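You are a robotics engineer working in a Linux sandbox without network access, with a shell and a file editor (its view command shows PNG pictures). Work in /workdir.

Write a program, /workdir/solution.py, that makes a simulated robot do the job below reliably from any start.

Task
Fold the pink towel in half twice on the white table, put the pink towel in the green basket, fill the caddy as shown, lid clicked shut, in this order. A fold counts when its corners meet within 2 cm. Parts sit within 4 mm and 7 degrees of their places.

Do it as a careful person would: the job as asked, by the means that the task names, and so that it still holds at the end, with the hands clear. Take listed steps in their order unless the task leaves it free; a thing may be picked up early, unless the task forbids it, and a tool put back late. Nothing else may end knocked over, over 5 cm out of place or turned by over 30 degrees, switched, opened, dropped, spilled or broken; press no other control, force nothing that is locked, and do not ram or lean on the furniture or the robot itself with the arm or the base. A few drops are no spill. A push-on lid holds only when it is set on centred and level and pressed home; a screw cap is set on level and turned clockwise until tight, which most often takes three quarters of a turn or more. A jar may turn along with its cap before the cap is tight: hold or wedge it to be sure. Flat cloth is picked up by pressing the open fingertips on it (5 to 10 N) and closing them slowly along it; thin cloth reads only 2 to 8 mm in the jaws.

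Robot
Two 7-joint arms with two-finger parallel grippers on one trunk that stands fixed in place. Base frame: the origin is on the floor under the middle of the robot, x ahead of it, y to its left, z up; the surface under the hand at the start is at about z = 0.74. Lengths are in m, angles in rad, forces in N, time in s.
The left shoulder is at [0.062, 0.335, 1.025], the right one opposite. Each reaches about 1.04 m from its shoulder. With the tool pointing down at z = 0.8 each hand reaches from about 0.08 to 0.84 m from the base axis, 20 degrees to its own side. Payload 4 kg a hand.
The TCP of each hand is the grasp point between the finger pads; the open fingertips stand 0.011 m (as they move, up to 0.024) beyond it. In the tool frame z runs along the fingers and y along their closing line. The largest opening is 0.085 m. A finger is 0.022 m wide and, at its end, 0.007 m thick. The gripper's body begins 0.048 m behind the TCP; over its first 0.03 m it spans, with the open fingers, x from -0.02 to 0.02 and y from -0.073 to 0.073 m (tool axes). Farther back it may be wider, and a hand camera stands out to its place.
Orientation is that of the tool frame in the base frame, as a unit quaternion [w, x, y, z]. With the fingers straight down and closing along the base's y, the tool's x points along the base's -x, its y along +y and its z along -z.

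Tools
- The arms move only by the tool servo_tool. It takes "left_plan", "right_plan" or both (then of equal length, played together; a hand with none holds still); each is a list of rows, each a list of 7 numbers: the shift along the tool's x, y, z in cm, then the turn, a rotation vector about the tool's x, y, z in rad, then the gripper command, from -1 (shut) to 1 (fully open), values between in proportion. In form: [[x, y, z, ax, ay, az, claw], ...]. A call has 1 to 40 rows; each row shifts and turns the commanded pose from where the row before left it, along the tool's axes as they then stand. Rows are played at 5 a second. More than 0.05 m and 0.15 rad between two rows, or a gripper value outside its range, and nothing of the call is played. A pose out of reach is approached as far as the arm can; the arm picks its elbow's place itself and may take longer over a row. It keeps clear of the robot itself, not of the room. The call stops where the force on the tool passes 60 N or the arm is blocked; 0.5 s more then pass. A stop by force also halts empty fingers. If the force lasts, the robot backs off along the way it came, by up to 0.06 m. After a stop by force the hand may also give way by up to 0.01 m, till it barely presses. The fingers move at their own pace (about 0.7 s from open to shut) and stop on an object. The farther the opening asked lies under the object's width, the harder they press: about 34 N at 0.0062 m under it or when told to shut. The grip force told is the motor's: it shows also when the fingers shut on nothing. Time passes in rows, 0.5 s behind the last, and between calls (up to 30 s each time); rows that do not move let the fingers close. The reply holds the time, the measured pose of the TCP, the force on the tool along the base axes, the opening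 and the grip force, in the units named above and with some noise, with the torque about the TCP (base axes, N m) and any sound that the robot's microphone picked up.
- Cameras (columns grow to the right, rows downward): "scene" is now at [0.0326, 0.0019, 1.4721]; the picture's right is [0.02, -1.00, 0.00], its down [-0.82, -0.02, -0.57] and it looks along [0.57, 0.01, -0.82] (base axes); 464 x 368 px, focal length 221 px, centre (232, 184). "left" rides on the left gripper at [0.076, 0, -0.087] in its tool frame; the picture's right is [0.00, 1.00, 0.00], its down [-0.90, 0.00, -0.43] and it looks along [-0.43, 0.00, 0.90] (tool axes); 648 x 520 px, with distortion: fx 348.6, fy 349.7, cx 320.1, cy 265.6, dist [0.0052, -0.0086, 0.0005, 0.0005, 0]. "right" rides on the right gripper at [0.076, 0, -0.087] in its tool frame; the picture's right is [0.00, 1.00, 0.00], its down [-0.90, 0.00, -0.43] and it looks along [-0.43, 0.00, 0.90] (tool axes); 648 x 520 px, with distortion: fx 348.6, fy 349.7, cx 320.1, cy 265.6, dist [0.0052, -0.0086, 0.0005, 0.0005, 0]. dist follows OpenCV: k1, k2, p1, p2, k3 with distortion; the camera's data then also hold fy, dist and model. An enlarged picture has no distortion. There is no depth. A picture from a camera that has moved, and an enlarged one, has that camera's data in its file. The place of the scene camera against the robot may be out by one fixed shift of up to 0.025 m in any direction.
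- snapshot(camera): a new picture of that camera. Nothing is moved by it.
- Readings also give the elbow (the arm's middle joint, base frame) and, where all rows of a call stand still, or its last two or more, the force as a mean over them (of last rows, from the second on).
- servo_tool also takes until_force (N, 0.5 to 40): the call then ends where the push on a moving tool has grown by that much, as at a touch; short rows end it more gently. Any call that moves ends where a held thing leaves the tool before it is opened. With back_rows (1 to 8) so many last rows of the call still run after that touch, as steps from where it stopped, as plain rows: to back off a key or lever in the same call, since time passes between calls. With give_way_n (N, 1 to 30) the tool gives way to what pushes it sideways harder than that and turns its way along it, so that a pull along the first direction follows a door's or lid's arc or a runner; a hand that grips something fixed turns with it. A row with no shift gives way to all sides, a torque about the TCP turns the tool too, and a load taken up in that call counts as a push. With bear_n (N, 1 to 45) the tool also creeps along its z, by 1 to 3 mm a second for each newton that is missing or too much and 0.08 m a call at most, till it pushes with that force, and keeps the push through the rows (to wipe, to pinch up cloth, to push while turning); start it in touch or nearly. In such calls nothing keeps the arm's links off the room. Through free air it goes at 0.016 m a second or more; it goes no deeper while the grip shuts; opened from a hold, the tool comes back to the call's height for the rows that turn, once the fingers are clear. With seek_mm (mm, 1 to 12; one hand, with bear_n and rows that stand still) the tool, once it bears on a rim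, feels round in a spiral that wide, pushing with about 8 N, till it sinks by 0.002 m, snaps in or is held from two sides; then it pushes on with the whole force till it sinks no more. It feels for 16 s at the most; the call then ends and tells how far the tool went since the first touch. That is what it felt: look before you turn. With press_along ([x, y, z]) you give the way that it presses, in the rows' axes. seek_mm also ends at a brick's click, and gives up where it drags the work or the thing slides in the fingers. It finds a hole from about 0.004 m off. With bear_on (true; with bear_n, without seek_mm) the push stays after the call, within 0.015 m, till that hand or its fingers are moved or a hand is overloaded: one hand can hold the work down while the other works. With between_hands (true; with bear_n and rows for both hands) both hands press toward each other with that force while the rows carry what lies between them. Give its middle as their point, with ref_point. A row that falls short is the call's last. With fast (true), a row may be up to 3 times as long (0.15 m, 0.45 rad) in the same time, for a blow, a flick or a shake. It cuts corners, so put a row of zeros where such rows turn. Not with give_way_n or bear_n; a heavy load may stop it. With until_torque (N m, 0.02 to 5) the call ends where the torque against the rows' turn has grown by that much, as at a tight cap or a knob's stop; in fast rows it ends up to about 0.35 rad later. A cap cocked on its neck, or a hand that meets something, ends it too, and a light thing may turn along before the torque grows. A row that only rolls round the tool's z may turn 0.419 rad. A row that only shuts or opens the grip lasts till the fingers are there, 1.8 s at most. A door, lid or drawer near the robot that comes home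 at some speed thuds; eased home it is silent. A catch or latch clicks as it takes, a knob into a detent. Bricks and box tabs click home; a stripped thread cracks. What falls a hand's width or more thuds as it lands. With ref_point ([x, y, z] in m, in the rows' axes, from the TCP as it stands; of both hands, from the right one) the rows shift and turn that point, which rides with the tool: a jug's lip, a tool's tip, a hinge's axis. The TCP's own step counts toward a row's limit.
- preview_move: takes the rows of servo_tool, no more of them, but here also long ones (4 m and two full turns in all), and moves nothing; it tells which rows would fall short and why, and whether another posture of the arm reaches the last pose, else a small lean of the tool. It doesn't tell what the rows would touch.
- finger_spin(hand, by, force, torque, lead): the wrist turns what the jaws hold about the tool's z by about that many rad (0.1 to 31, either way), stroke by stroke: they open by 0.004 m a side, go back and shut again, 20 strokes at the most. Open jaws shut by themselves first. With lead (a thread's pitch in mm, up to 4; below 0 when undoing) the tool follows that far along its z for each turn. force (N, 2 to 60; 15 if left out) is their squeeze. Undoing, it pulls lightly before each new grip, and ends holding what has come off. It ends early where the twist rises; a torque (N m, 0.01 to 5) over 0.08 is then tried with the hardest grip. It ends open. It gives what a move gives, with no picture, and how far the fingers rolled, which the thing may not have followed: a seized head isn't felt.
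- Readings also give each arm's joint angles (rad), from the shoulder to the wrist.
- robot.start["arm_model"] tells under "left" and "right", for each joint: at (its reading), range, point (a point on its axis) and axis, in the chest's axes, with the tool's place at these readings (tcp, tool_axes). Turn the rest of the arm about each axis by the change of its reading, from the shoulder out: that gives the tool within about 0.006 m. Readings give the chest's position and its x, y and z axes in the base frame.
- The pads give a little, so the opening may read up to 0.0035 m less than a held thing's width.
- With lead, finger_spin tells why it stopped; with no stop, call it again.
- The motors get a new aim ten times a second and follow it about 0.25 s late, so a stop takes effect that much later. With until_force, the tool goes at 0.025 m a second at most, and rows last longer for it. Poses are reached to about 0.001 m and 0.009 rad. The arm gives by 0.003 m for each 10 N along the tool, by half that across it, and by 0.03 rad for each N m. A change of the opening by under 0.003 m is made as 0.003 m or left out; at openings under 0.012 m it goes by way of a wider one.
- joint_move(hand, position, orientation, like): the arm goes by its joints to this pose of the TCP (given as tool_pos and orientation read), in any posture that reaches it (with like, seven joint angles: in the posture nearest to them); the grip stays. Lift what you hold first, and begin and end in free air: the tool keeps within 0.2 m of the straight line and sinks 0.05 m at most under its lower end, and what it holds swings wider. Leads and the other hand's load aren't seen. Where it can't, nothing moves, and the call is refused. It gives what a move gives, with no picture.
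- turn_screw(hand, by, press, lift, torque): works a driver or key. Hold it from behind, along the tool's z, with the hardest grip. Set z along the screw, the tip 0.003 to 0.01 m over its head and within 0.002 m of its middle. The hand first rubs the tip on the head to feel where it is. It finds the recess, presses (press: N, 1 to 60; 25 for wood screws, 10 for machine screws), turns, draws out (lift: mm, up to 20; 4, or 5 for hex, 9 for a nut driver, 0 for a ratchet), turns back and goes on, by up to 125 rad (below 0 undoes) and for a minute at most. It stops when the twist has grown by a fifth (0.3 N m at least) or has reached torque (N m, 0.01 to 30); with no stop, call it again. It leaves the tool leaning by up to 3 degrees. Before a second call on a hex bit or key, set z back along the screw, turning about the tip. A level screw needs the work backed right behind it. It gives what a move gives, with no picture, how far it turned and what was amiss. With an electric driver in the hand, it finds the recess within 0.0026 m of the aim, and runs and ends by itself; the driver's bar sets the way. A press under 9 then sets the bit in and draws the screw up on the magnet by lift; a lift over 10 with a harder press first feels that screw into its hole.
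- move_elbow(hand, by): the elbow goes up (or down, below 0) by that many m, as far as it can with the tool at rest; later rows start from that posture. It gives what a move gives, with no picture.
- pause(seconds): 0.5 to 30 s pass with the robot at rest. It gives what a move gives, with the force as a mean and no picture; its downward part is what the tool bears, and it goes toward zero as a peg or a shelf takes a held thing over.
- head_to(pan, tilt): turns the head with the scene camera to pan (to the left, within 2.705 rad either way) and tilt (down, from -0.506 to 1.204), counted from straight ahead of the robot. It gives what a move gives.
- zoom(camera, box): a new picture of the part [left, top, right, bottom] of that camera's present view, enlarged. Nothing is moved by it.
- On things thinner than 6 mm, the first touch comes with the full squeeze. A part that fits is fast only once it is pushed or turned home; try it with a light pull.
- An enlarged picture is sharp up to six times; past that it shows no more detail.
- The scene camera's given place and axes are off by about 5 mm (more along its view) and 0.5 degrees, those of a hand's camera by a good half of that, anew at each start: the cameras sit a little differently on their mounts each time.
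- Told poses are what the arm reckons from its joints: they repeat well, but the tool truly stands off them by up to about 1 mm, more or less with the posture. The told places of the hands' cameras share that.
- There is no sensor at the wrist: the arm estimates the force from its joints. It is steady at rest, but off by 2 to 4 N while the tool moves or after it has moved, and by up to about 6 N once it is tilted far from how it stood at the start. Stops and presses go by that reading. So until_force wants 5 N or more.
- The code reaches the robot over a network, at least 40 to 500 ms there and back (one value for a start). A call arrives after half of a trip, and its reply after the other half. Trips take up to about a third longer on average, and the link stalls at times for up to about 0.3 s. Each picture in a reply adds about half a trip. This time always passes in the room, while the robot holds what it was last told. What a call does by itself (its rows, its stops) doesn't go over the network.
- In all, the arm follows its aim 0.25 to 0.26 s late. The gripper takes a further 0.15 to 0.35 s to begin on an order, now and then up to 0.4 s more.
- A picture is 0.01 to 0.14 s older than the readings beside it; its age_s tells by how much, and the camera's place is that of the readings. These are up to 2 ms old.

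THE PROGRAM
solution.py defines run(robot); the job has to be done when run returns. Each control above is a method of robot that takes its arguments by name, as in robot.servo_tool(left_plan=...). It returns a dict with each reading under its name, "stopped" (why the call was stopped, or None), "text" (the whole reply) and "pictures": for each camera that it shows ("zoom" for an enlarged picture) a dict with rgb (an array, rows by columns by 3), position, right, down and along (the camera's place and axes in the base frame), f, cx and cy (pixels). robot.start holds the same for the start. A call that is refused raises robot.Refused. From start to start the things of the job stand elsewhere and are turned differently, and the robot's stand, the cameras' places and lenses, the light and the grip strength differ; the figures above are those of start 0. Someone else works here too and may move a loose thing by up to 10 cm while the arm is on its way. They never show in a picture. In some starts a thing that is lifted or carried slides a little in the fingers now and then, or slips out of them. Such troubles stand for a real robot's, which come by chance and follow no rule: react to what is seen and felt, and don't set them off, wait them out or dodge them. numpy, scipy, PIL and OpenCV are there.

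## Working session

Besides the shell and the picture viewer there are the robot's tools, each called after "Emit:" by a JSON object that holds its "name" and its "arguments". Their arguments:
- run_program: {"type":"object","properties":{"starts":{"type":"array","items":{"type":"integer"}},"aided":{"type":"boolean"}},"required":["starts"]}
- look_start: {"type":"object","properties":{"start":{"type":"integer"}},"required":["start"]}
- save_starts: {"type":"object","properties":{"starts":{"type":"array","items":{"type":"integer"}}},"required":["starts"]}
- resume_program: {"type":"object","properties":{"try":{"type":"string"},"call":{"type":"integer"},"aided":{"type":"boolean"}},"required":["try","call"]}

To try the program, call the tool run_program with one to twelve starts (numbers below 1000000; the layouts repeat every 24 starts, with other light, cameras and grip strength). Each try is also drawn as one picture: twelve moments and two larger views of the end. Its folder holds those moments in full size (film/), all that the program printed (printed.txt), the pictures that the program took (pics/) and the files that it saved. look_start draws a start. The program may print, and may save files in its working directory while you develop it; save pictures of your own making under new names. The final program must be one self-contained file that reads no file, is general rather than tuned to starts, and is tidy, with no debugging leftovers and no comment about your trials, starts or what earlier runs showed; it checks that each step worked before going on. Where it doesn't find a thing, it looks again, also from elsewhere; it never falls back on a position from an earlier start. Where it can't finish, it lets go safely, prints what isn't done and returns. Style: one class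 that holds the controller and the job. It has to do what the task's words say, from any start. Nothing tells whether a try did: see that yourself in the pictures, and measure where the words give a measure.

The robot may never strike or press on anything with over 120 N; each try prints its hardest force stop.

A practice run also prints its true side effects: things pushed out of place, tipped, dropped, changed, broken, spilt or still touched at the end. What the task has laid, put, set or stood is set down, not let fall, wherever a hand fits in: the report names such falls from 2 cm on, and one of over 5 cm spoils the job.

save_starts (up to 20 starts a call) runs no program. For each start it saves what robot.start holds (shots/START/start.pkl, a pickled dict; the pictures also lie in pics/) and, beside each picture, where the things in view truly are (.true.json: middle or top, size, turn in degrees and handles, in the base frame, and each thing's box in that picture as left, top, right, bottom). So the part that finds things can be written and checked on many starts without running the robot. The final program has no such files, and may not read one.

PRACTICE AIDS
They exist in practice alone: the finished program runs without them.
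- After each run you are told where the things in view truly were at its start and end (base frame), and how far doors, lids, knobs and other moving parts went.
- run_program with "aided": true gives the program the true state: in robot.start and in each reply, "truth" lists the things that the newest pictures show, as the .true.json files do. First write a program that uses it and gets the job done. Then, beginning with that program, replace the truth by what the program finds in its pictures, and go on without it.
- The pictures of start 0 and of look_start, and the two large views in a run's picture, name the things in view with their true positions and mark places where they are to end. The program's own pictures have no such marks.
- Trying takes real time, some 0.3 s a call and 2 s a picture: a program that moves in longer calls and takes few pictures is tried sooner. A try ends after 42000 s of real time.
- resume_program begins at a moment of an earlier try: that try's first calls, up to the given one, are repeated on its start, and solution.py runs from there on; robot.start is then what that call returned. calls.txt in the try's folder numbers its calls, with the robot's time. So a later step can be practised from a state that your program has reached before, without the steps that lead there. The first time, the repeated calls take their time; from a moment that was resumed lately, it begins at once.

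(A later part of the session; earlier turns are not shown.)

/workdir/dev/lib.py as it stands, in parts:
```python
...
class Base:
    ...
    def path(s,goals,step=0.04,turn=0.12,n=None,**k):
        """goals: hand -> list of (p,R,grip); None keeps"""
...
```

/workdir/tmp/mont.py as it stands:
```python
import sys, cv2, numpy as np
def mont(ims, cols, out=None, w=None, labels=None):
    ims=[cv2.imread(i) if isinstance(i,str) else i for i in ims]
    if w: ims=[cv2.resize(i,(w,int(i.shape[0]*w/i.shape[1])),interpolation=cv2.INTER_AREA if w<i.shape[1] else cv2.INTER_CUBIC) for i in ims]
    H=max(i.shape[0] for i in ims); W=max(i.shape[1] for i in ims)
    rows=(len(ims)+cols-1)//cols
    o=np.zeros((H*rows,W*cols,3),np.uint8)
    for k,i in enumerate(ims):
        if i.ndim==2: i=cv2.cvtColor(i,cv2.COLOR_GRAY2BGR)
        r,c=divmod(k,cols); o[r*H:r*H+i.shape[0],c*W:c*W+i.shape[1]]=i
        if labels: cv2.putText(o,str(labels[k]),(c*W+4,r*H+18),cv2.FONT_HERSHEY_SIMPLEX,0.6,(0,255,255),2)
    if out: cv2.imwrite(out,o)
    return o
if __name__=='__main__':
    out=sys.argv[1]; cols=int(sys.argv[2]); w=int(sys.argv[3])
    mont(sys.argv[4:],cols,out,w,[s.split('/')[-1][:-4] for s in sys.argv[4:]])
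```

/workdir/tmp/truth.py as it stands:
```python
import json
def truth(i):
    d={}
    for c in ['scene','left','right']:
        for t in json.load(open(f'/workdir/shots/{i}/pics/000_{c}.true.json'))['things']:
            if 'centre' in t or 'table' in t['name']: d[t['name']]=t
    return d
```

View /workdir/start0/pics/000_scene.png

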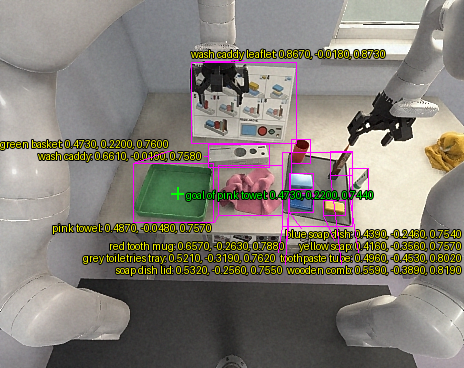

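```bash
cd /workdir && ls start0 start0/pics shots/0 shots/0/pics runs/005_start21 runs/005_start21/pics runs/008_start20 runs/008_start20/my; python3 -c "
import sys; sys.path.insert(0,'tmp')
from truth import truth
for k,v in truth(0).items(): print(k, {a:b for a,b in v.items() if a not in ('name',)})
"
```

```text
runs/005_start21:
calls.txt
film
film.png
log.pkl
pics
printed.txt
solution.py

runs/005_start21/pics:
000_left.json
000_left.png
000_right.json
000_right.png
000_scene.json
000_scene.png
004_right.json
004_right.png
005_zoom.json
005_zoom.png
006_zoom.json
006_zoom.png
008_right.json
008_right.png
011_right.json
011_right.png
013_right.json
013_right.png
016_right.json
016_right.png
021_right.json
021_right.png
032_right.json
032_right.png
033_scene.json
033_scene.png

runs/008_start20:
calls.txt
film
film.png
log.txt
my
pics
printed.txt
solution.py

runs/008_start20/my:
003_all.pkl
003_all.png
004_start.pkl
004_start.png
010_pin.pkl
010_pin.png
012_hang.pkl
012_hang.png
014_cad.pkl
014_cad.png
016_cad.pkl
016_cad.png
025_hang2.pkl
025_hang2.png
027_laidL.pkl
027_laidL.png
028_laid.pkl
028_laid.png
031_relL.pkl
031_relL.png
033_kite.pkl
033_kite.png
041_diag.pkl
041_diag.png
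043_diaglaid.pkl
043_diaglaid.png
047_diagflat.pkl
047_diagflat.png

shots/0:
pics
start.pkl

shots/0/pics:
000_left.json
000_left.png
000_left.true.json
000_right.json
000_right.png
000_right.true.json
000_scene.json
000_scene.png
000_scene.true.json

start0:
pics

start0/pics:
000_left.json
000_left.png
000_right.json
000_right.png
000_scene.json
000_scene.png
pink towel {'centre': [0.487, -0.048, 0.757], 'corners': [[0.418, 0.044, 0.744], [0.443, -0.177, 0.743], [0.621, -0.115, 0.744], [0.47, 0.061, 0.743]], 'top_z': 0.801, 'own_corners': [[0.515, -0.036, 0.743], [0.418, 0.044, 0.744], [0.443, -0.177, 0.743], [0.621, -0.115, 0.744]], 'lies_open': 0.42, 'box': [522, 61, 657, 293]}
white table {'top': [0.73, -0.31, 0.74], 'size': [1.58, 0.8], 'yaw': -90.0}
wash caddy {'centre': [0.661, -0.01, 0.758], 'size': [0.248, 0.078, 0.036], 'yaw': -83.0, 'tilt': 0, 'foot_top_z': [0.74, 0.776], 'box': [511, 291, 657, 374]}
blue soap dish {'centre': [0.439, -0.246, 0.754], 'size': [0.085, 0.056, 0.02], 'yaw': -102.0, 'tilt': 0, 'foot_top_z': [0.744, 0.763], 'box': [407, 84, 517, 167]}
yellow soap {'centre': [0.416, -0.356, 0.757], 'size': [0.068, 0.04, 0.027], 'yaw': -102.0, 'tilt': 0, 'foot_top_z': [0.744, 0.771], 'box': [300, 66, 385, 131]}
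red tooth mug {'centre': [0.657, -0.263, 0.788], 'size': [0.057, 0.057, 0.088], 'yaw': 134.0, 'tilt': 0, 'foot_top_z': [0.744, 0.832], 'box': [393, 303, 443, 391]}
toothpaste tube {'centre': [0.496, -0.453, 0.802], 'size': [0.045, 0.03, 0.124], 'yaw': -17.0, 'tilt': 0, 'foot_top_z': [0.74, 0.864], 'box': [206, 172, 259, 254]}
wooden comb {'centre': [0.559, -0.389, 0.819], 'size': [0.028, 0.006, 0.15], 'yaw': -102.0, 'tilt': 1, 'foot_top_z': [0.744, 0.894], 'box': [282, 248, 321, 329]}
orange toothbrush {'centre': [0.61, -0.415, 0.833], 'size': [0.013, 0.018, 0.178], 'yaw': -102.0, 'tilt': 0, 'foot_top_z': [0.744, 0.922], 'box': [256, 298, 286, 412]}
soap dish lid {'centre': [0.532, -0.256, 0.755], 'size': [0.085, 0.056, 0.023], 'yaw': -96.0, 'tilt': 0, 'foot_top_z': [0.744, 0.767], 'box': [390, 192, 486, 256]}
grey toiletries tray {'centre': [0.521, -0.319, 0.762], 'size': [0.24, 0.3, 0.044], 'yaw': -102.0, 'tilt': 0, 'foot_top_z': [0.74, 0.784], 'box': [244, 13, 548, 339]}
green basket {'centre': [0.473, 0.22, 0.76], 'size': [0.25, 0.22, 0.04], 'yaw': -94.0, 'tilt': 0, 'foot_top_z': [0.74, 0.78]}
wash caddy leaflet {'centre': [0.867, -0.018, 0.873], 'size': [0.42, 0.193, 0.265], 'yaw': -95.0, 'tilt': 0, 'foot_top_z': [0.74, 1.005], 'box': [409, 384, 657, 538]}
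```

```bash
cd /workdir && python3 tmp/mont.py tmp/a.png 4 464 $(for s in 1 5 9 11 16 20; do ls runs/008_start$s/my/*_hang.png runs/008_start$s/my/*hang2.png 2>/dev/null; done) && grep -h "hang" runs/008_start*/log.txt | cut -c1-220
```

```text
[11 34s r69] hang l [0.4567, -0.0903, 0.8394] F [0.3, 1.3, -0.8] gap 0.0 0.1 elb [0.3  0.13 1.31] q7 -0.574
[12 34s r70] hang [[0.517, 0.056, 0.743], [0.428, 0.078, 0.743], [0.436, -0.135, 0.743], [0.583, 0.009, 0.801]] open 0.41 top 0.815
[25 54s r105] hang2 [[0.517, 0.056, 0.743], [0.428, 0.078, 0.743], [0.436, -0.135, 0.743], [0.583, 0.009, 0.801]] open 0.41 top 0.815
[11 34s r71] hang l [0.4219, 0.2278, 1.1972] F [0.3, -1.4, -0.9] gap 0.0036 27.4 elb [0.07 0.33 1.44] q7 0.14
[12 34s r73] hang [[0.41, 0.27, 0.784], [0.357, 0.267, 0.885], [0.421, 0.229, 1.17], [0.466, 0.181, 0.955]] open 0.14 top 1.181
[25 66s r254] hang2 [[0.666, -0.051, 0.745], [0.699, -0.107, 0.85], [0.702, -0.027, 1.147], [0.69, 0.021, 0.928]] open 0.12 top 1.158
[11 41s r116] hang l [0.4205, 0.1864, 1.1959] F [-2.4, 0.2, 0.7] gap 0.0026 33.5 elb [0.08 0.33 1.44] q7 -0.164
[12 41s r117] hang [[0.442, 0.159, 0.763], [0.335, 0.2, 0.865], [0.421, 0.186, 1.169], [0.472, 0.232, 0.959]] open 0.11 top 1.18
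[25 66s r244] hang2 [[0.738, -0.06, 0.744], [0.705, -0.112, 0.836], [0.751, -0.072, 1.146], [0.74, 0.001, 0.95]] open 0.11 top 1.16
[11 36s r87] hang l [0.4187, 0.2208, 1.1973] F [-1.5, 0.4, 1.2] gap 0.0046 9.0 elb [0.07 0.33 1.45] q7 0.072
[12 36s r89] hang [[0.446, 0.309, 0.785], [0.404, 0.147, 0.886], [0.419, 0.221, 1.171], [0.468, 0.2, 0.951]] open 0.15 top 1.183
[25 60s r199] hang2 [[0.744, -0.033, 0.754], [0.616, 0.009, 0.862], [0.702, -0.024, 1.146], [0.711, -0.063, 0.924]] open 0.13 top 1.157
[40 94s r426]   > servo_tool ["stopped in row 8 (right hand): the force on the tool changed by as much as was asked; the commanded pose now lies on the row's line, as far along as the tool got"]
[11 40s r114] hang l [0.4207, 0.2489, 1.1935] F [-3.0, 1.1, -1.3] gap 0.0032 7.0 elb [0.06 0.33 1.45] q7 0.108
[12 40s r116] hang [[0.446, 0.274, 0.772], [0.375, 0.193, 0.852], [0.412, 0.237, 1.16], [0.357, 0.211, 0.993]] open 0.13 top 1.178
[25 71s r304] hang2 [[0.627, -0.053, 0.748], [0.58, 0.076, 0.826], [0.586, -0.005, 1.129], [0.556, 0.064, 0.964]] open 0.13 top 1.151
[11 39s r100] hang l [0.4195, 0.192, 1.198] F [-1.0, -0.5, -1.4] gap 0.0027 27.6 elb [0.08 0.33 1.45] q7 -0.042
[12 39s r102] hang [[0.47, 0.195, 0.769], [0.368, 0.165, 0.863], [0.42, 0.193, 1.17], [0.479, 0.222, 0.963]] open 0.12 top 1.182
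[25 69s r258] hang2 [[0.769, -0.03, 0.747], [0.733, -0.105, 0.835], [0.753, -0.06, 1.147], [0.769, 0.004, 0.95]] open 0.11 top 1.161
[40 98s r363]   > servo_tool ["stopped in row 9 (right hand): the force on the tool changed by as much as was asked; the commanded pose now lies on the row's line, as far along as the tool got"]
```

View /workdir/tmp/a.png

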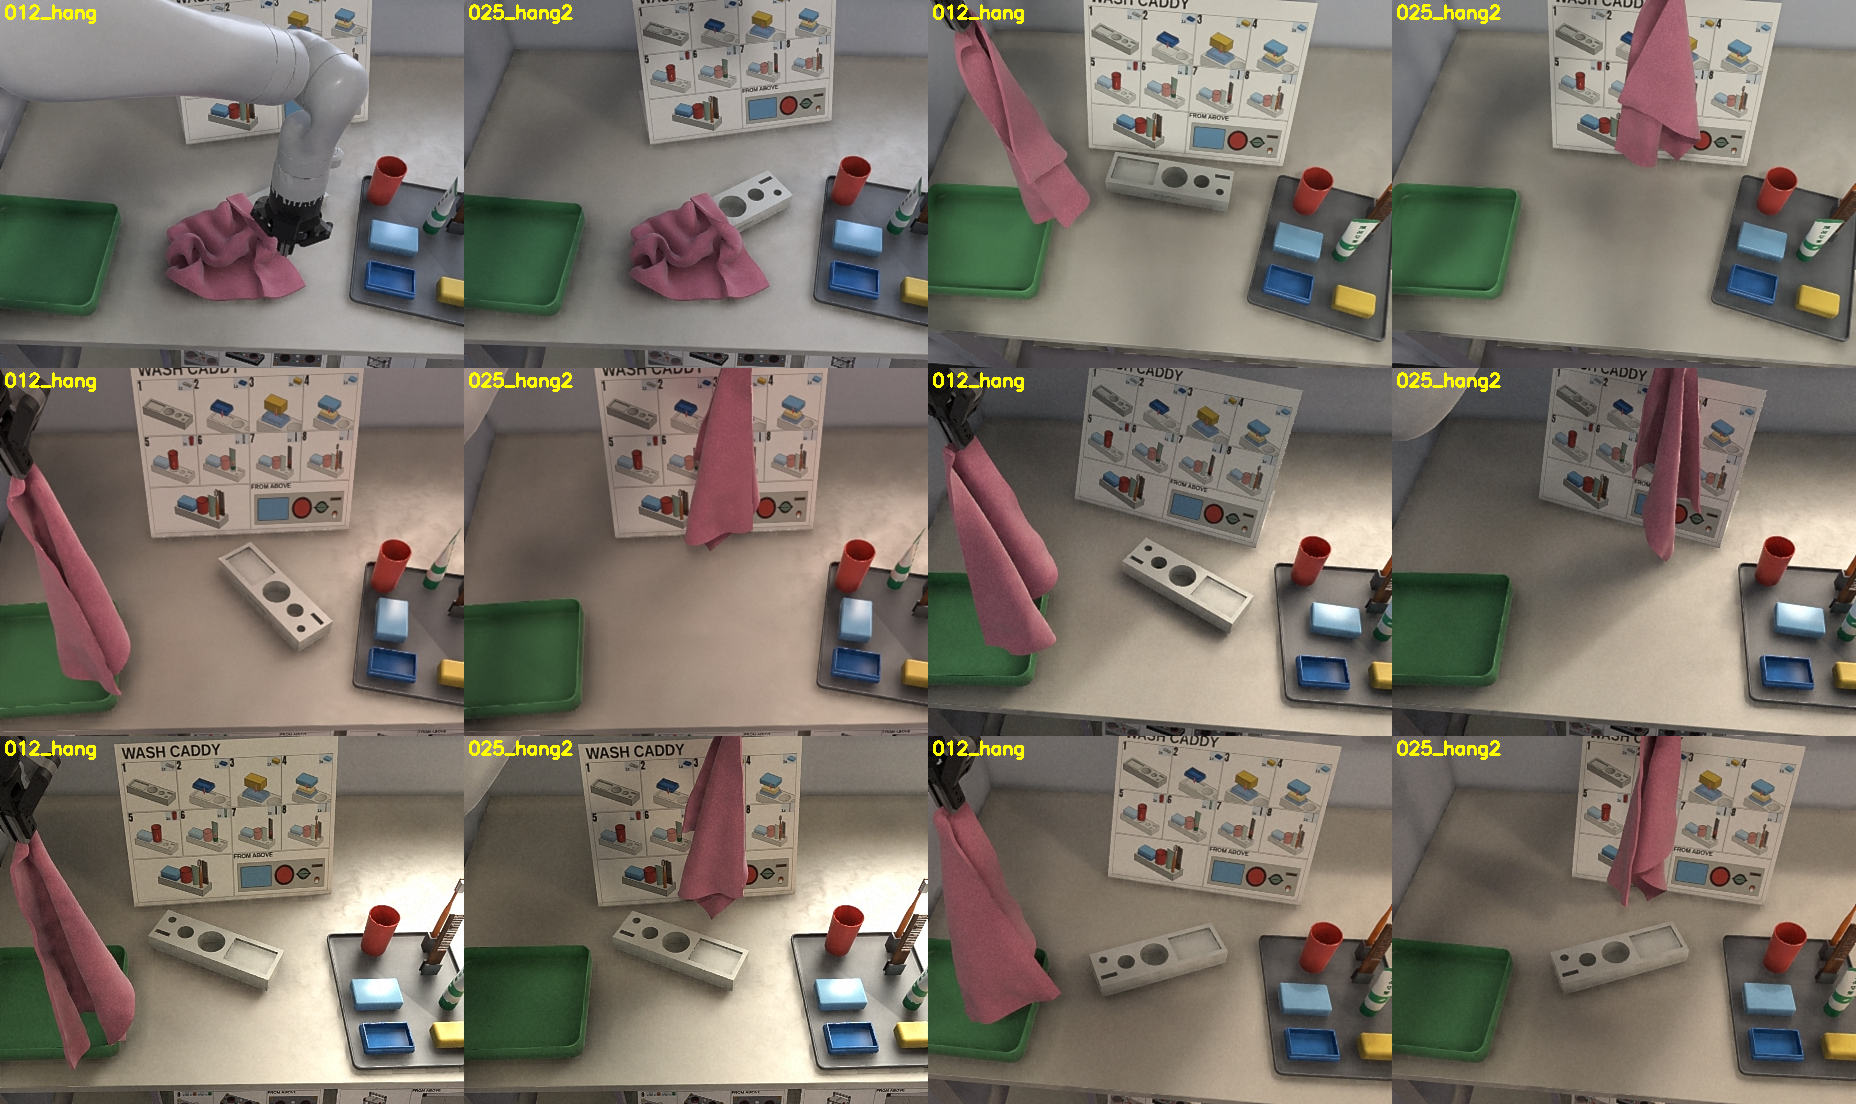

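```bash
cd /workdir && cat > tmp/zone.py <<'EOF'
import sys; sys.path.insert(0,'tmp')
from truth import truth
import numpy as np, cv2
from mont import mont
def rect(t):
    a=np.radians(t['yaw']); c=np.array(t['centre'][:2]); s=np.array(t['size'][:2])/2
    R=np.array([[np.cos(a),-np.sin(a)],[np.sin(a),np.cos(a)]])
    return np.array([c+R@(s*k) for k in ((1,1),(1,-1),(-1,-1),(-1,1))])
ims=[]
for i in range(24):
    T=truth(i); xe=T['white table']['top'][0]-0.4; ty=T['white table']['top'][1]
    im=np.full((260,440,3),255,np.uint8); S=330
    P=lambda p:(int(220-(p[1]-0.0)*S),int(255-(p[0]-0.2)*S))
    cv2.line(im,P((xe,1)),P((xe,-1)),(0,0,0),1); cv2.line(im,P((0,ty+0.8)),P((1,ty+0.8)),(0,0,0),1)
    col={'green basket':(0,160,0),'grey toiletries tray':(90,90,90),'wash caddy':(200,0,200),'wash caddy leaflet':(0,160,160),'red tooth mug':(0,0,255),'toothpaste tube':(0,200,100),'wooden comb':(0,60,120),'orange toothbrush':(0,120,255),'blue soap dish':(255,0,0),'soap dish lid':(255,180,80),'yellow soap':(0,200,230)}
    for n,c in col.items():
        if n in T: cv2.polylines(im,[np.array([P(p) for p in rect(T[n])])],True,c,1)
    K=np.array(T['pink towel']['own_corners'])
    for k,p in enumerate(K): cv2.putText(im,str(k),(P(p)[0]-4,P(p)[1]+4),0,0.45,(150,80,255),2)
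    b=rect(T['green basket']); t=rect(T['grey toiletries tray'])
    bs=b[np.argsort(b[:,1])[:2]]; ts=t[np.argsort(-t[:,1])[:2]]
    f=lambda s,x: s[0,1]+(x-s[0,0])*(s[1,1]-s[0,1])/(s[1,0]-s[0,0])
    g=[f(bs,xe+d)-f(ts,xe+d) for d in (0.04,0.22)]
    cv2.putText(im,'%d gap %.2f %.2f'%(i,*g),(3,14),0,0.5,(0,0,0),1); cv2.rectangle(im,(0,0),(439,259),(0,0,0),1)
    ims.append(im)
mont(ims,4,'tmp/a.png')
EOF
python3 tmp/zone.py
```

```text
(no output)
```

View /workdir/tmp/a.png

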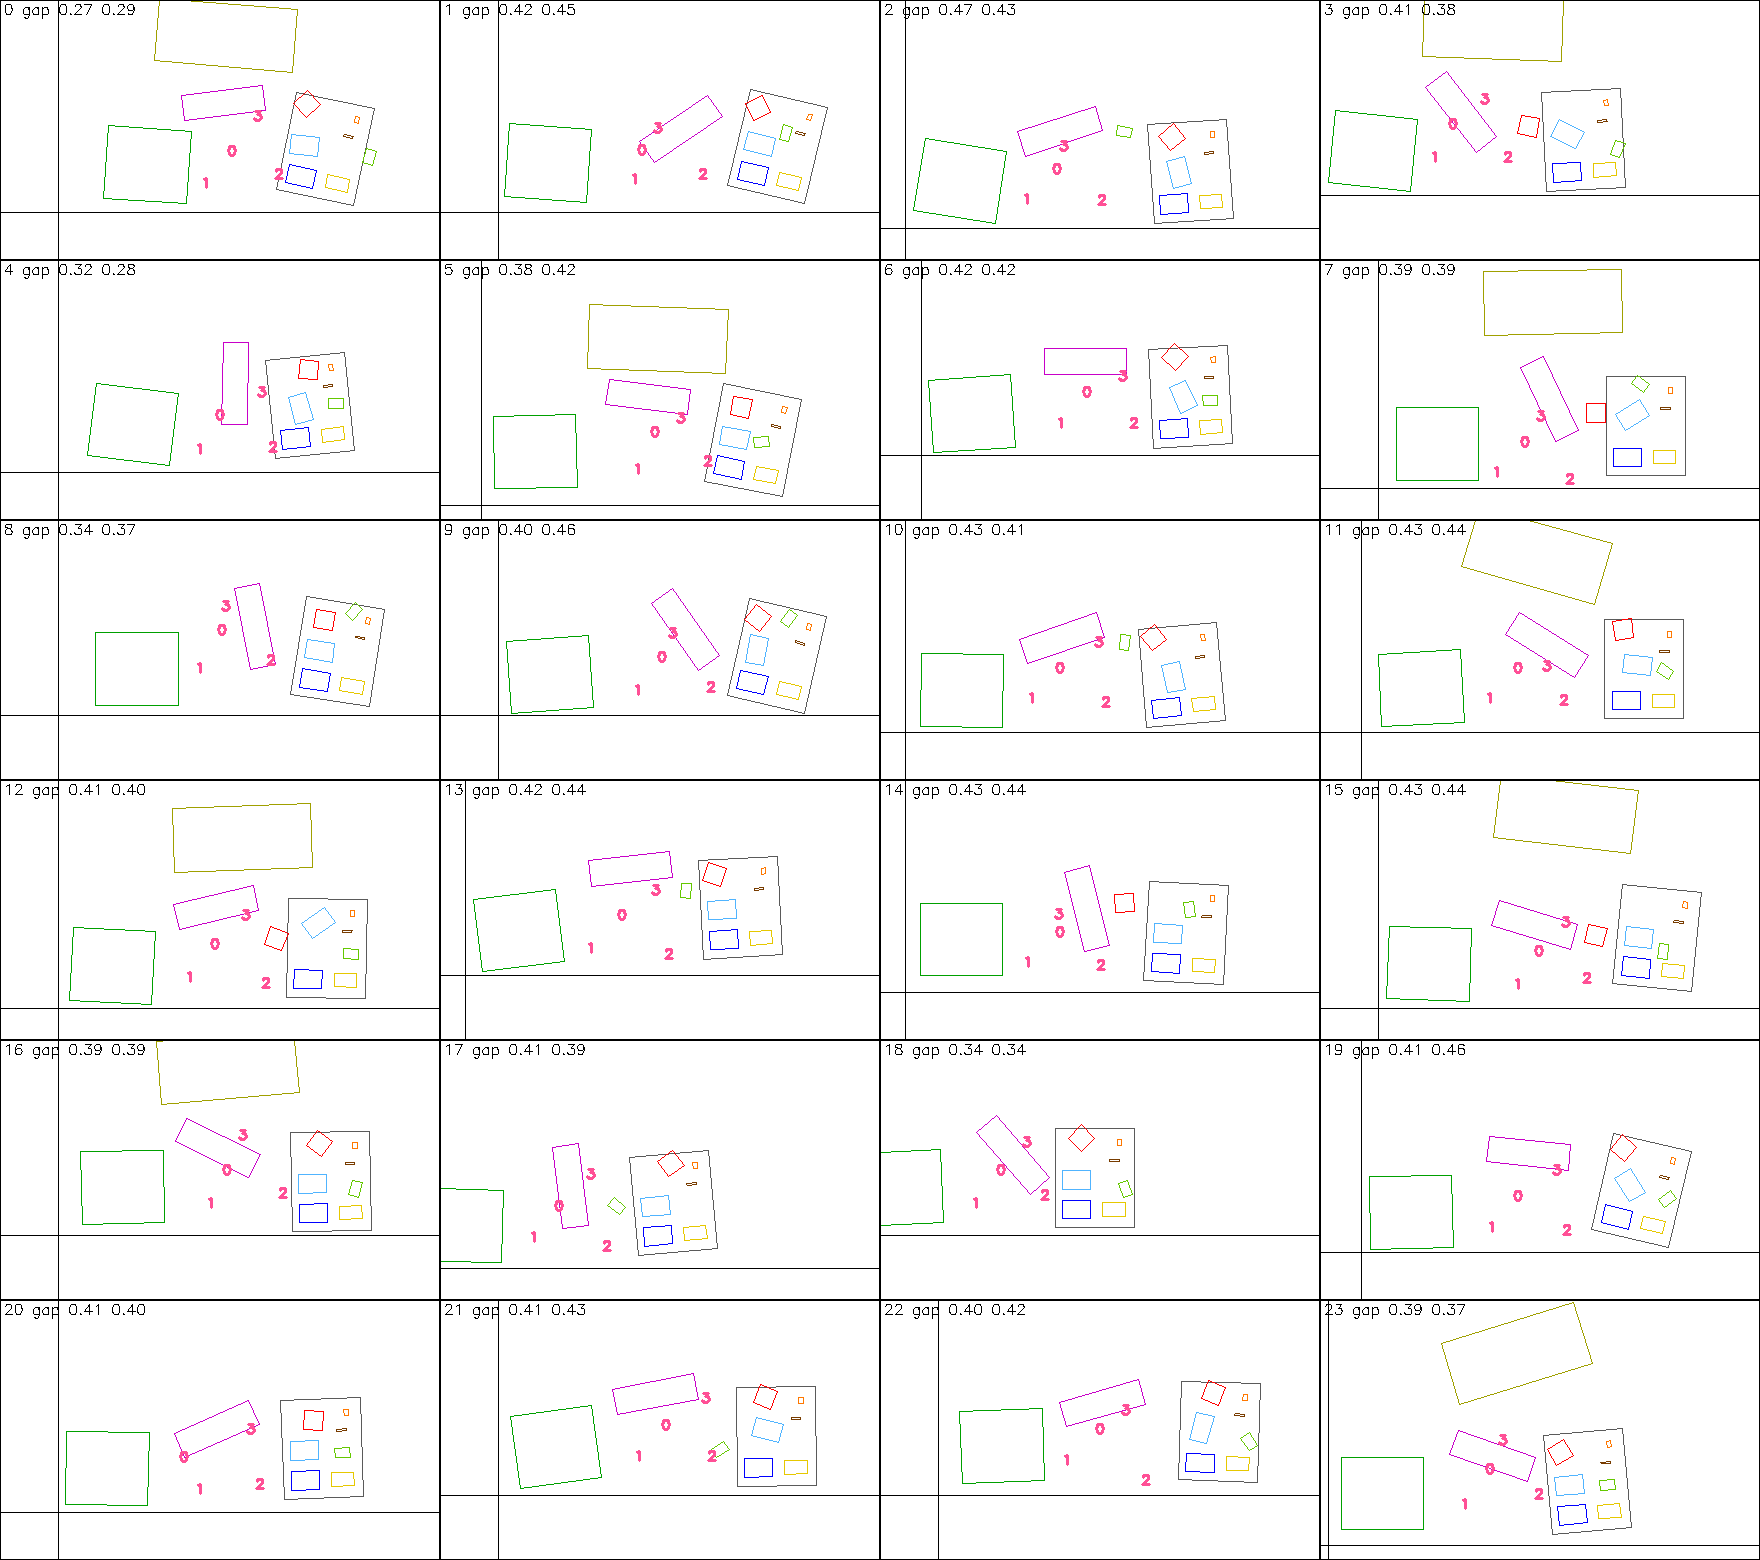

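```bash
cd /workdir && ls runs/007_start19/my/*.png | xargs -n1 basename | tr '\n' ' '; echo; cat dev/e4.py; python3 tmp/mont.py tmp/a.png 5 380 $(ls runs/007_start19/my/*.png runs/007_start67/my/*.png | head -30)
```

```text
011_start.png 017_hang.png 021_flat.png 026_pinL.png 027_pinR.png 028_pinched.png 030_dragged.png 031_dragL.png 033_held.png 034_foldL.png 037_relL.png 039_fold1.png 044_pin2.png 045_pinched2.png 047_held2.png 048_fold2.png 051_rel2.png 053_fold2.png 
def run(robot):
    s=Dev(robot); V=variant(); s.log('variant',V,os.getcwd())
    tab=s.T('white table')['top']; xe=tab[0]-0.4
    c=s.T('wash caddy'); cp=np.array(c['centre']); cy=math.radians(c['yaw'])
    tr=np.array(s.T('grey toiletries tray')['centre']); bk=np.array(s.T('green basket')['centre'])
    s.swing('left',np.array([0.36,0.27,1.08]),tool_axes(0)); s.swing('right',np.array([0.4,-0.3,1.08]),tool_axes(0)); s.show('ready')
    y=min((cy,cy+math.pi),key=lambda a:abs(wrap(a-0.6)))
    R=tool_axes(y,0.2*way(y)*np.sign(way(y)@way(0.6)))
    s.follow({'right':[(at(cp-[0.1,0.05,0],1.0),R,None),(at(cp,0.86),R,None)]}); s.move('right',at(cp,0.86),R)
    s.move('right',at(cp,0.77),step=0.02); s.move('right',opening=0)
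    R2=tool_axes(y,0.2*way(y)*np.sign(way(y)@way(0.6)))
    s.follow({'right':[(at(cp,0.85),R,None),(at(cp-[0.15,0.05,0],1.0),R,None),(np.array([0.45,tr[1]-0.33,1.0]),R2,None),(np.array([0.45,tr[1]-0.33,0.79]),R2,None)]})
    s.move('right',np.array([0.45,tr[1]-0.33,0.77]),step=0.01); s.move('right',opening=0.085); s.shift('right',0.25*UP)
    def corners(tag):
        s.szoom(tag,[xe+0.15,ym,0.76]); C=np.array(s.T('pink towel')['own_corners']); s.log(tag,C.tolist(),'open',s.T('pink towel')['lies_open'],'top',s.T('pink towel')['top_z']); return C
    ym=(bk[1]-0.13+tr[1]+0.14)/2+0.01
    C=corners('start'); mid=np.array(s.T('pink towel')['centre'])
    W=[0.03,0.04,0.05,0.04][V%4]; INS=[0.01,0.012,0.02,0.025][V%4]; ZP=0.7635
    def pinch(G,w,z=ZP):
        s.follow({h:[(at(p,0.80),R,w)] for h,(p,R) in G.items()})
        s.follow({h:[(at(p,0.775),R,w),(at(p,z),R,w)] for h,(p,R) in G.items()},step=0.009); s.show('pressed',*G)
        s.follow({h:[(None,None,0.)] for h in G},rows=5,rest=2); s.show('closed',*G)
    G={}
    for h,k in (('left',1),('right',2)):
        d=unit((mid-C[k])[:2]); yaw=min((heading(d)+math.pi/2,heading(d)-math.pi/2),key=lambda a:abs(wrap(a+SIDE[h]*0.6)))
        G[h]=(C[k][:2]+0.022*d,tool_axes(yaw))
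    s.follow({h:[(at(p,1.0),R,0.04),(at(p,0.86),R,0.04)] for h,(p,R) in G.items()}); s.show('above')
    pinch(G,0.04)
    YAW={'left':-1.571,'right':1.571}
    def both(x,half,z,lean=0.,w=None,y=None):
        y=ym if y is None else y
        return {h:(np.array([x,y+SIDE[h]*half,z]),s.lean_to_reach(h,np.array([x,y+SIDE[h]*half,z]),YAW[h],(lean,0)),w) for h in HANDS}
    def run2(L,**k): return s.follow({h:[q[h] for q in L] for h in HANDS},**k)
    YAW={'left':-1.2,'right':1.2}
    run2([both(xe+0.14,0.11,0.9),both(xe+0.2,0.11,1.03)],step=0.03); s.show('hang'); corners('hang')
    run2([both(xe+0.34,0.11,1.02),both(xe+0.33,0.11,0.98),both(xe+0.12,0.11,0.80),both(xe+0.05,0.11,0.772)],step=0.025); s.show('laid')
    s.follow({h:[(None,None,0.04)] for h in HANDS},rest=1)
    run2([both(xe+0.0,0.13,0.80),both(xe-0.03,0.2,0.98)])
    C=corners('flat'); s.log('sides',[round(float(np.linalg.norm(C[i]-C[i-1])),4) for i in range(4)])
    e=unit((C[1]-C[2])[:2]); f=-across(e)
    YAW={'left':heading(-e),'right':heading(e)}
    G={'left':(C[1][:2]-0.016*e+INS*f,tool_axes(YAW['left'])),'right':(C[2][:2]+0.016*e+INS*f,tool_axes(YAW['right']))}
    s.follow({h:[(at(p,0.9),R,W)] for h,(p,R) in G.items()}); s.show('above2')
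    pinch(G,W); s.pic('pinL','left'); s.pic('pinR','right'); corners('pinched')
    half=np.linalg.norm(G['left'][0]-G['right'][0])/2
    x0=xe+0.05-0.09
    run2([both(xe+0.03,half,0.80),both(x0,half,0.82)],step=0.025); C=corners('dragged'); s.pic('dragL','left'); s.show('dragged')
    far=(C[0][:2]+C[3][:2])/2; e=unit((C[0]-C[3])[:2]); f=-across(e)
    def arc(a,z,lean=0.,w=None): return {h:(at(far+a*f+SIDE[h]*half*e,z),tool_axes(heading(-SIDE[h]*e),lean*f),w) for h in HANDS}
    LEAN=[0,-0.35][V//4%2]
    run2([arc(-0.17,0.86),arc(-0.11,0.865),arc(-0.06,0.83,LEAN/2),arc(-0.02,0.785,LEAN),arc(-0.012,0.775,LEAN)],step=0.025); s.show('folded'); corners('held'); s.pic('foldL','left')
    s.follow({h:[(None,None,0.03)] for h in HANDS},rest=1)
    run2([arc(0.0,0.80,LEAN),arc(0.0,0.95)]); s.pic('relL','left')
    s.follow({h:[(np.array([0.36,ym+0.25*SIDE[h],1.05]),tool_axes(0),None)] for h in HANDS})
    C=corners('fold1'); s.log('ERR1',C[1]-C[0],C[2]-C[3])
    a=(C[2][:2]+C[3][:2])/2-0.065*f; b=(C[0][:2]+C[1][:2])/2-0.065*f; e=unit(b-a)
    h='right'; R=tool_axes(heading(f)); G={h:(a+(INS+0.005)*e,R)}
    s.follow({h:[(at(p,0.9),R,W)] for h,(p,R) in G.items()})
    pinch(G,W+0.01); s.pic('pin2',h); corners('pinched2')
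    R1=tool_axes(heading(f),LEAN*e)
    s.follow({h:[(at(b-0.22*e,0.82),R,None),(at(b-0.17*e,0.86),R,None),(at(b-0.11*e,0.865),R,None),(at(b-0.06*e,0.835),R1,None),(at(b-0.02*e,0.795),R1,None),(at(b-0.012*e,0.785),R1,None)]},step=0.025); s.show('folded2',h); corners('held2'); s.pic('fold2',h)
    s.move(h,opening=0.035,rest=1); s.follow({h:[(at(b,0.82),R1,None),(at(b,0.95),R,None)]}); s.pic('rel2',h)
    s.move(h,np.array([0.36,ym-0.25,1.05])); C=corners('fold2'); s.log('ERR2',max(np.linalg.norm(p-q) for p in C for q in C))ls: cannot access 'runs/007_start67/my/*.png': No such file or directory
```

View /workdir/tmp/a.png

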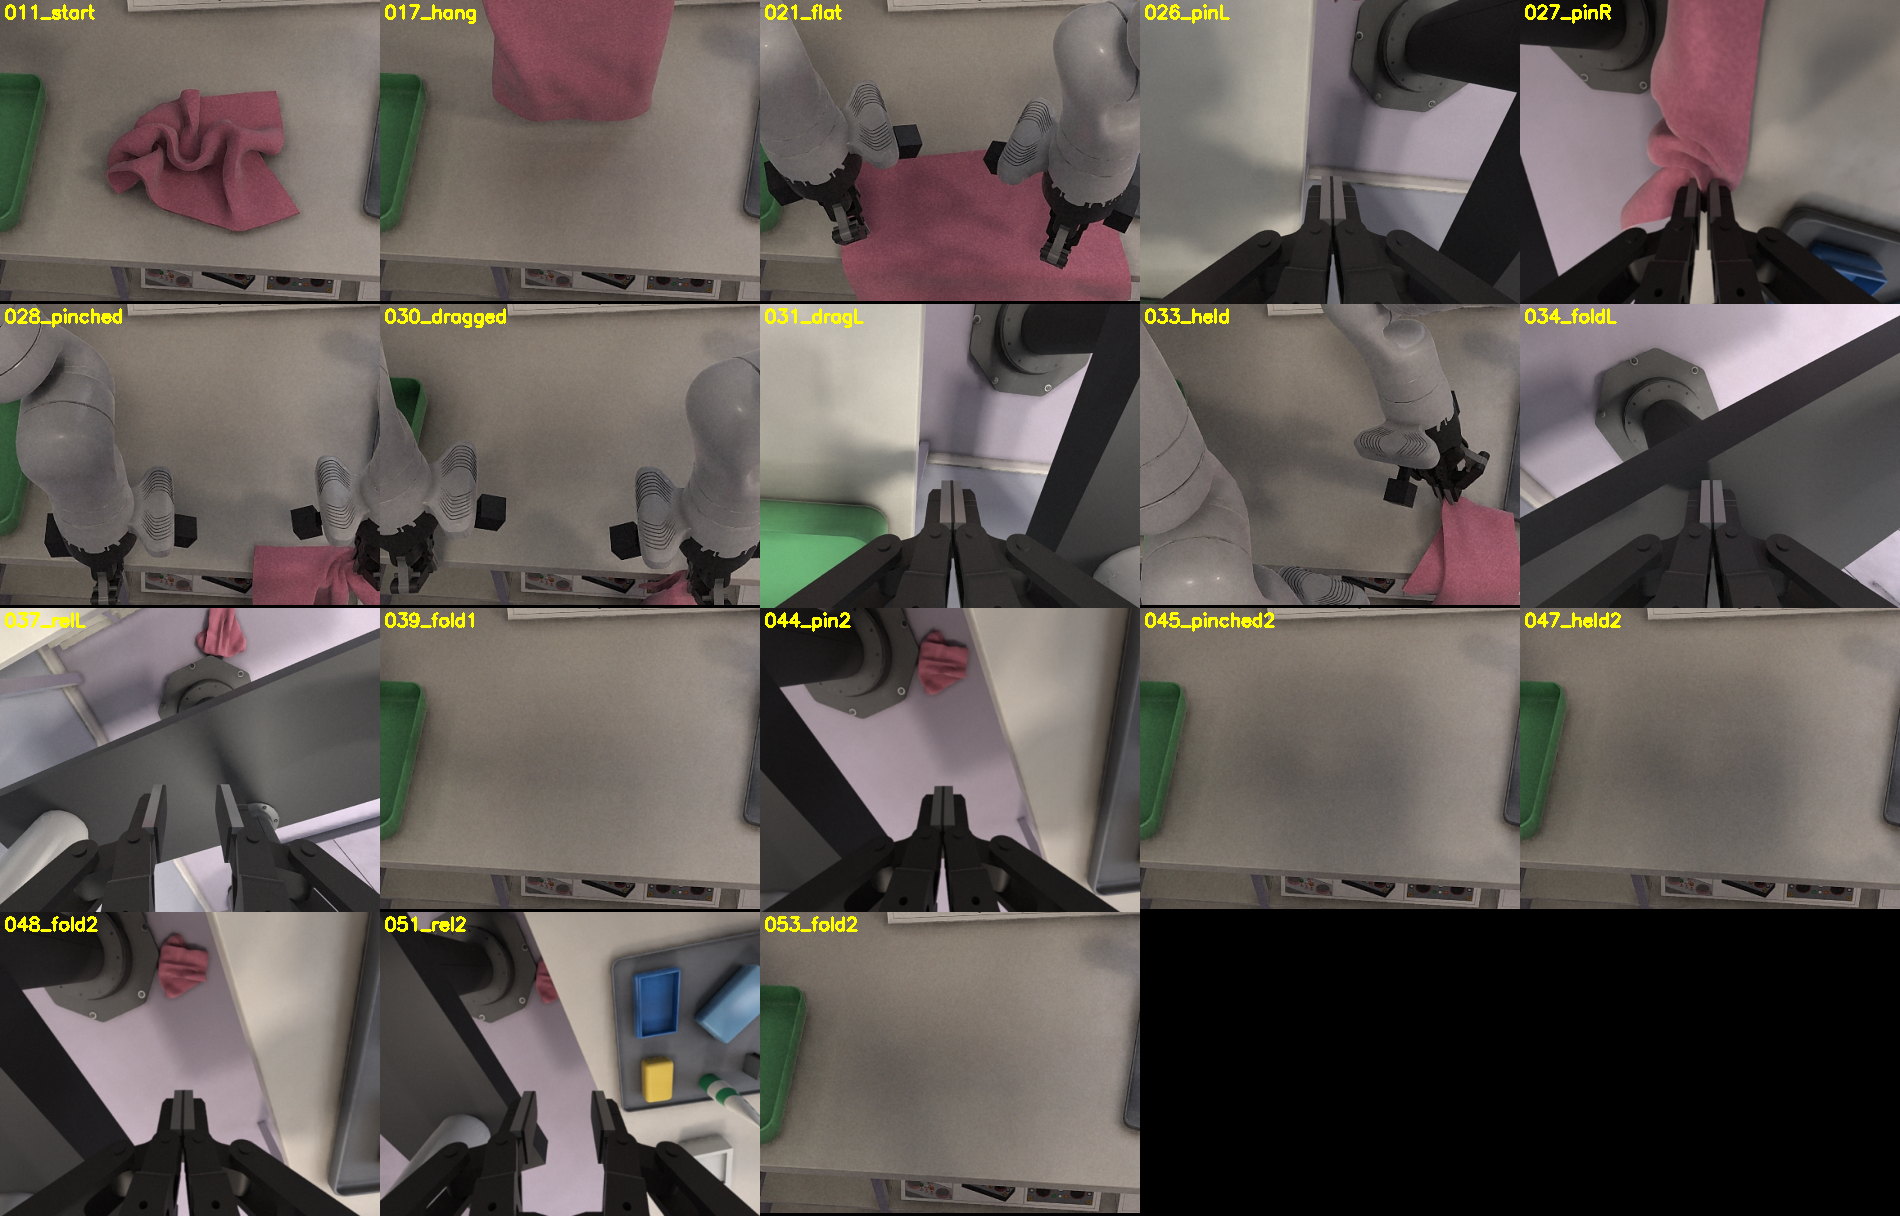

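```bash
cd /workdir && cat > tmp/crop.py <<'EOF'
import sys,json; sys.path.insert(0,'tmp')
from truth import truth
import numpy as np, cv2
from mont import mont
ims=[]
for i in range(24):
    T=truth(i); c=json.load(open(f'shots/{i}/pics/000_scene.json')); im=cv2.imread(f'shots/{i}/pics/000_scene.png')
    m=np.array(T['pink towel']['centre'])+[0.07,-0.03,0]
    xs=m[0]+0.2-np.arange(280)/700; ys=m[1]+0.22-np.arange(308)/700
    P=np.stack([*np.meshgrid(xs,ys,indexing='ij'),np.full((280,308),0.76)],-1)-c['position']
    z=P@c['along']; u=c['cx']+c['f']*(P@c['right'])/z; v=c['cy']+c['f']*(P@c['down'])/z
    ims.append(cv2.remap(im,u.astype('f4'),v.astype('f4'),cv2.INTER_CUBIC))
mont(ims,6,'tmp/a.png',labels=list(range(24)))
EOF
python3 tmp/crop.py
```

```text
(no output)
```

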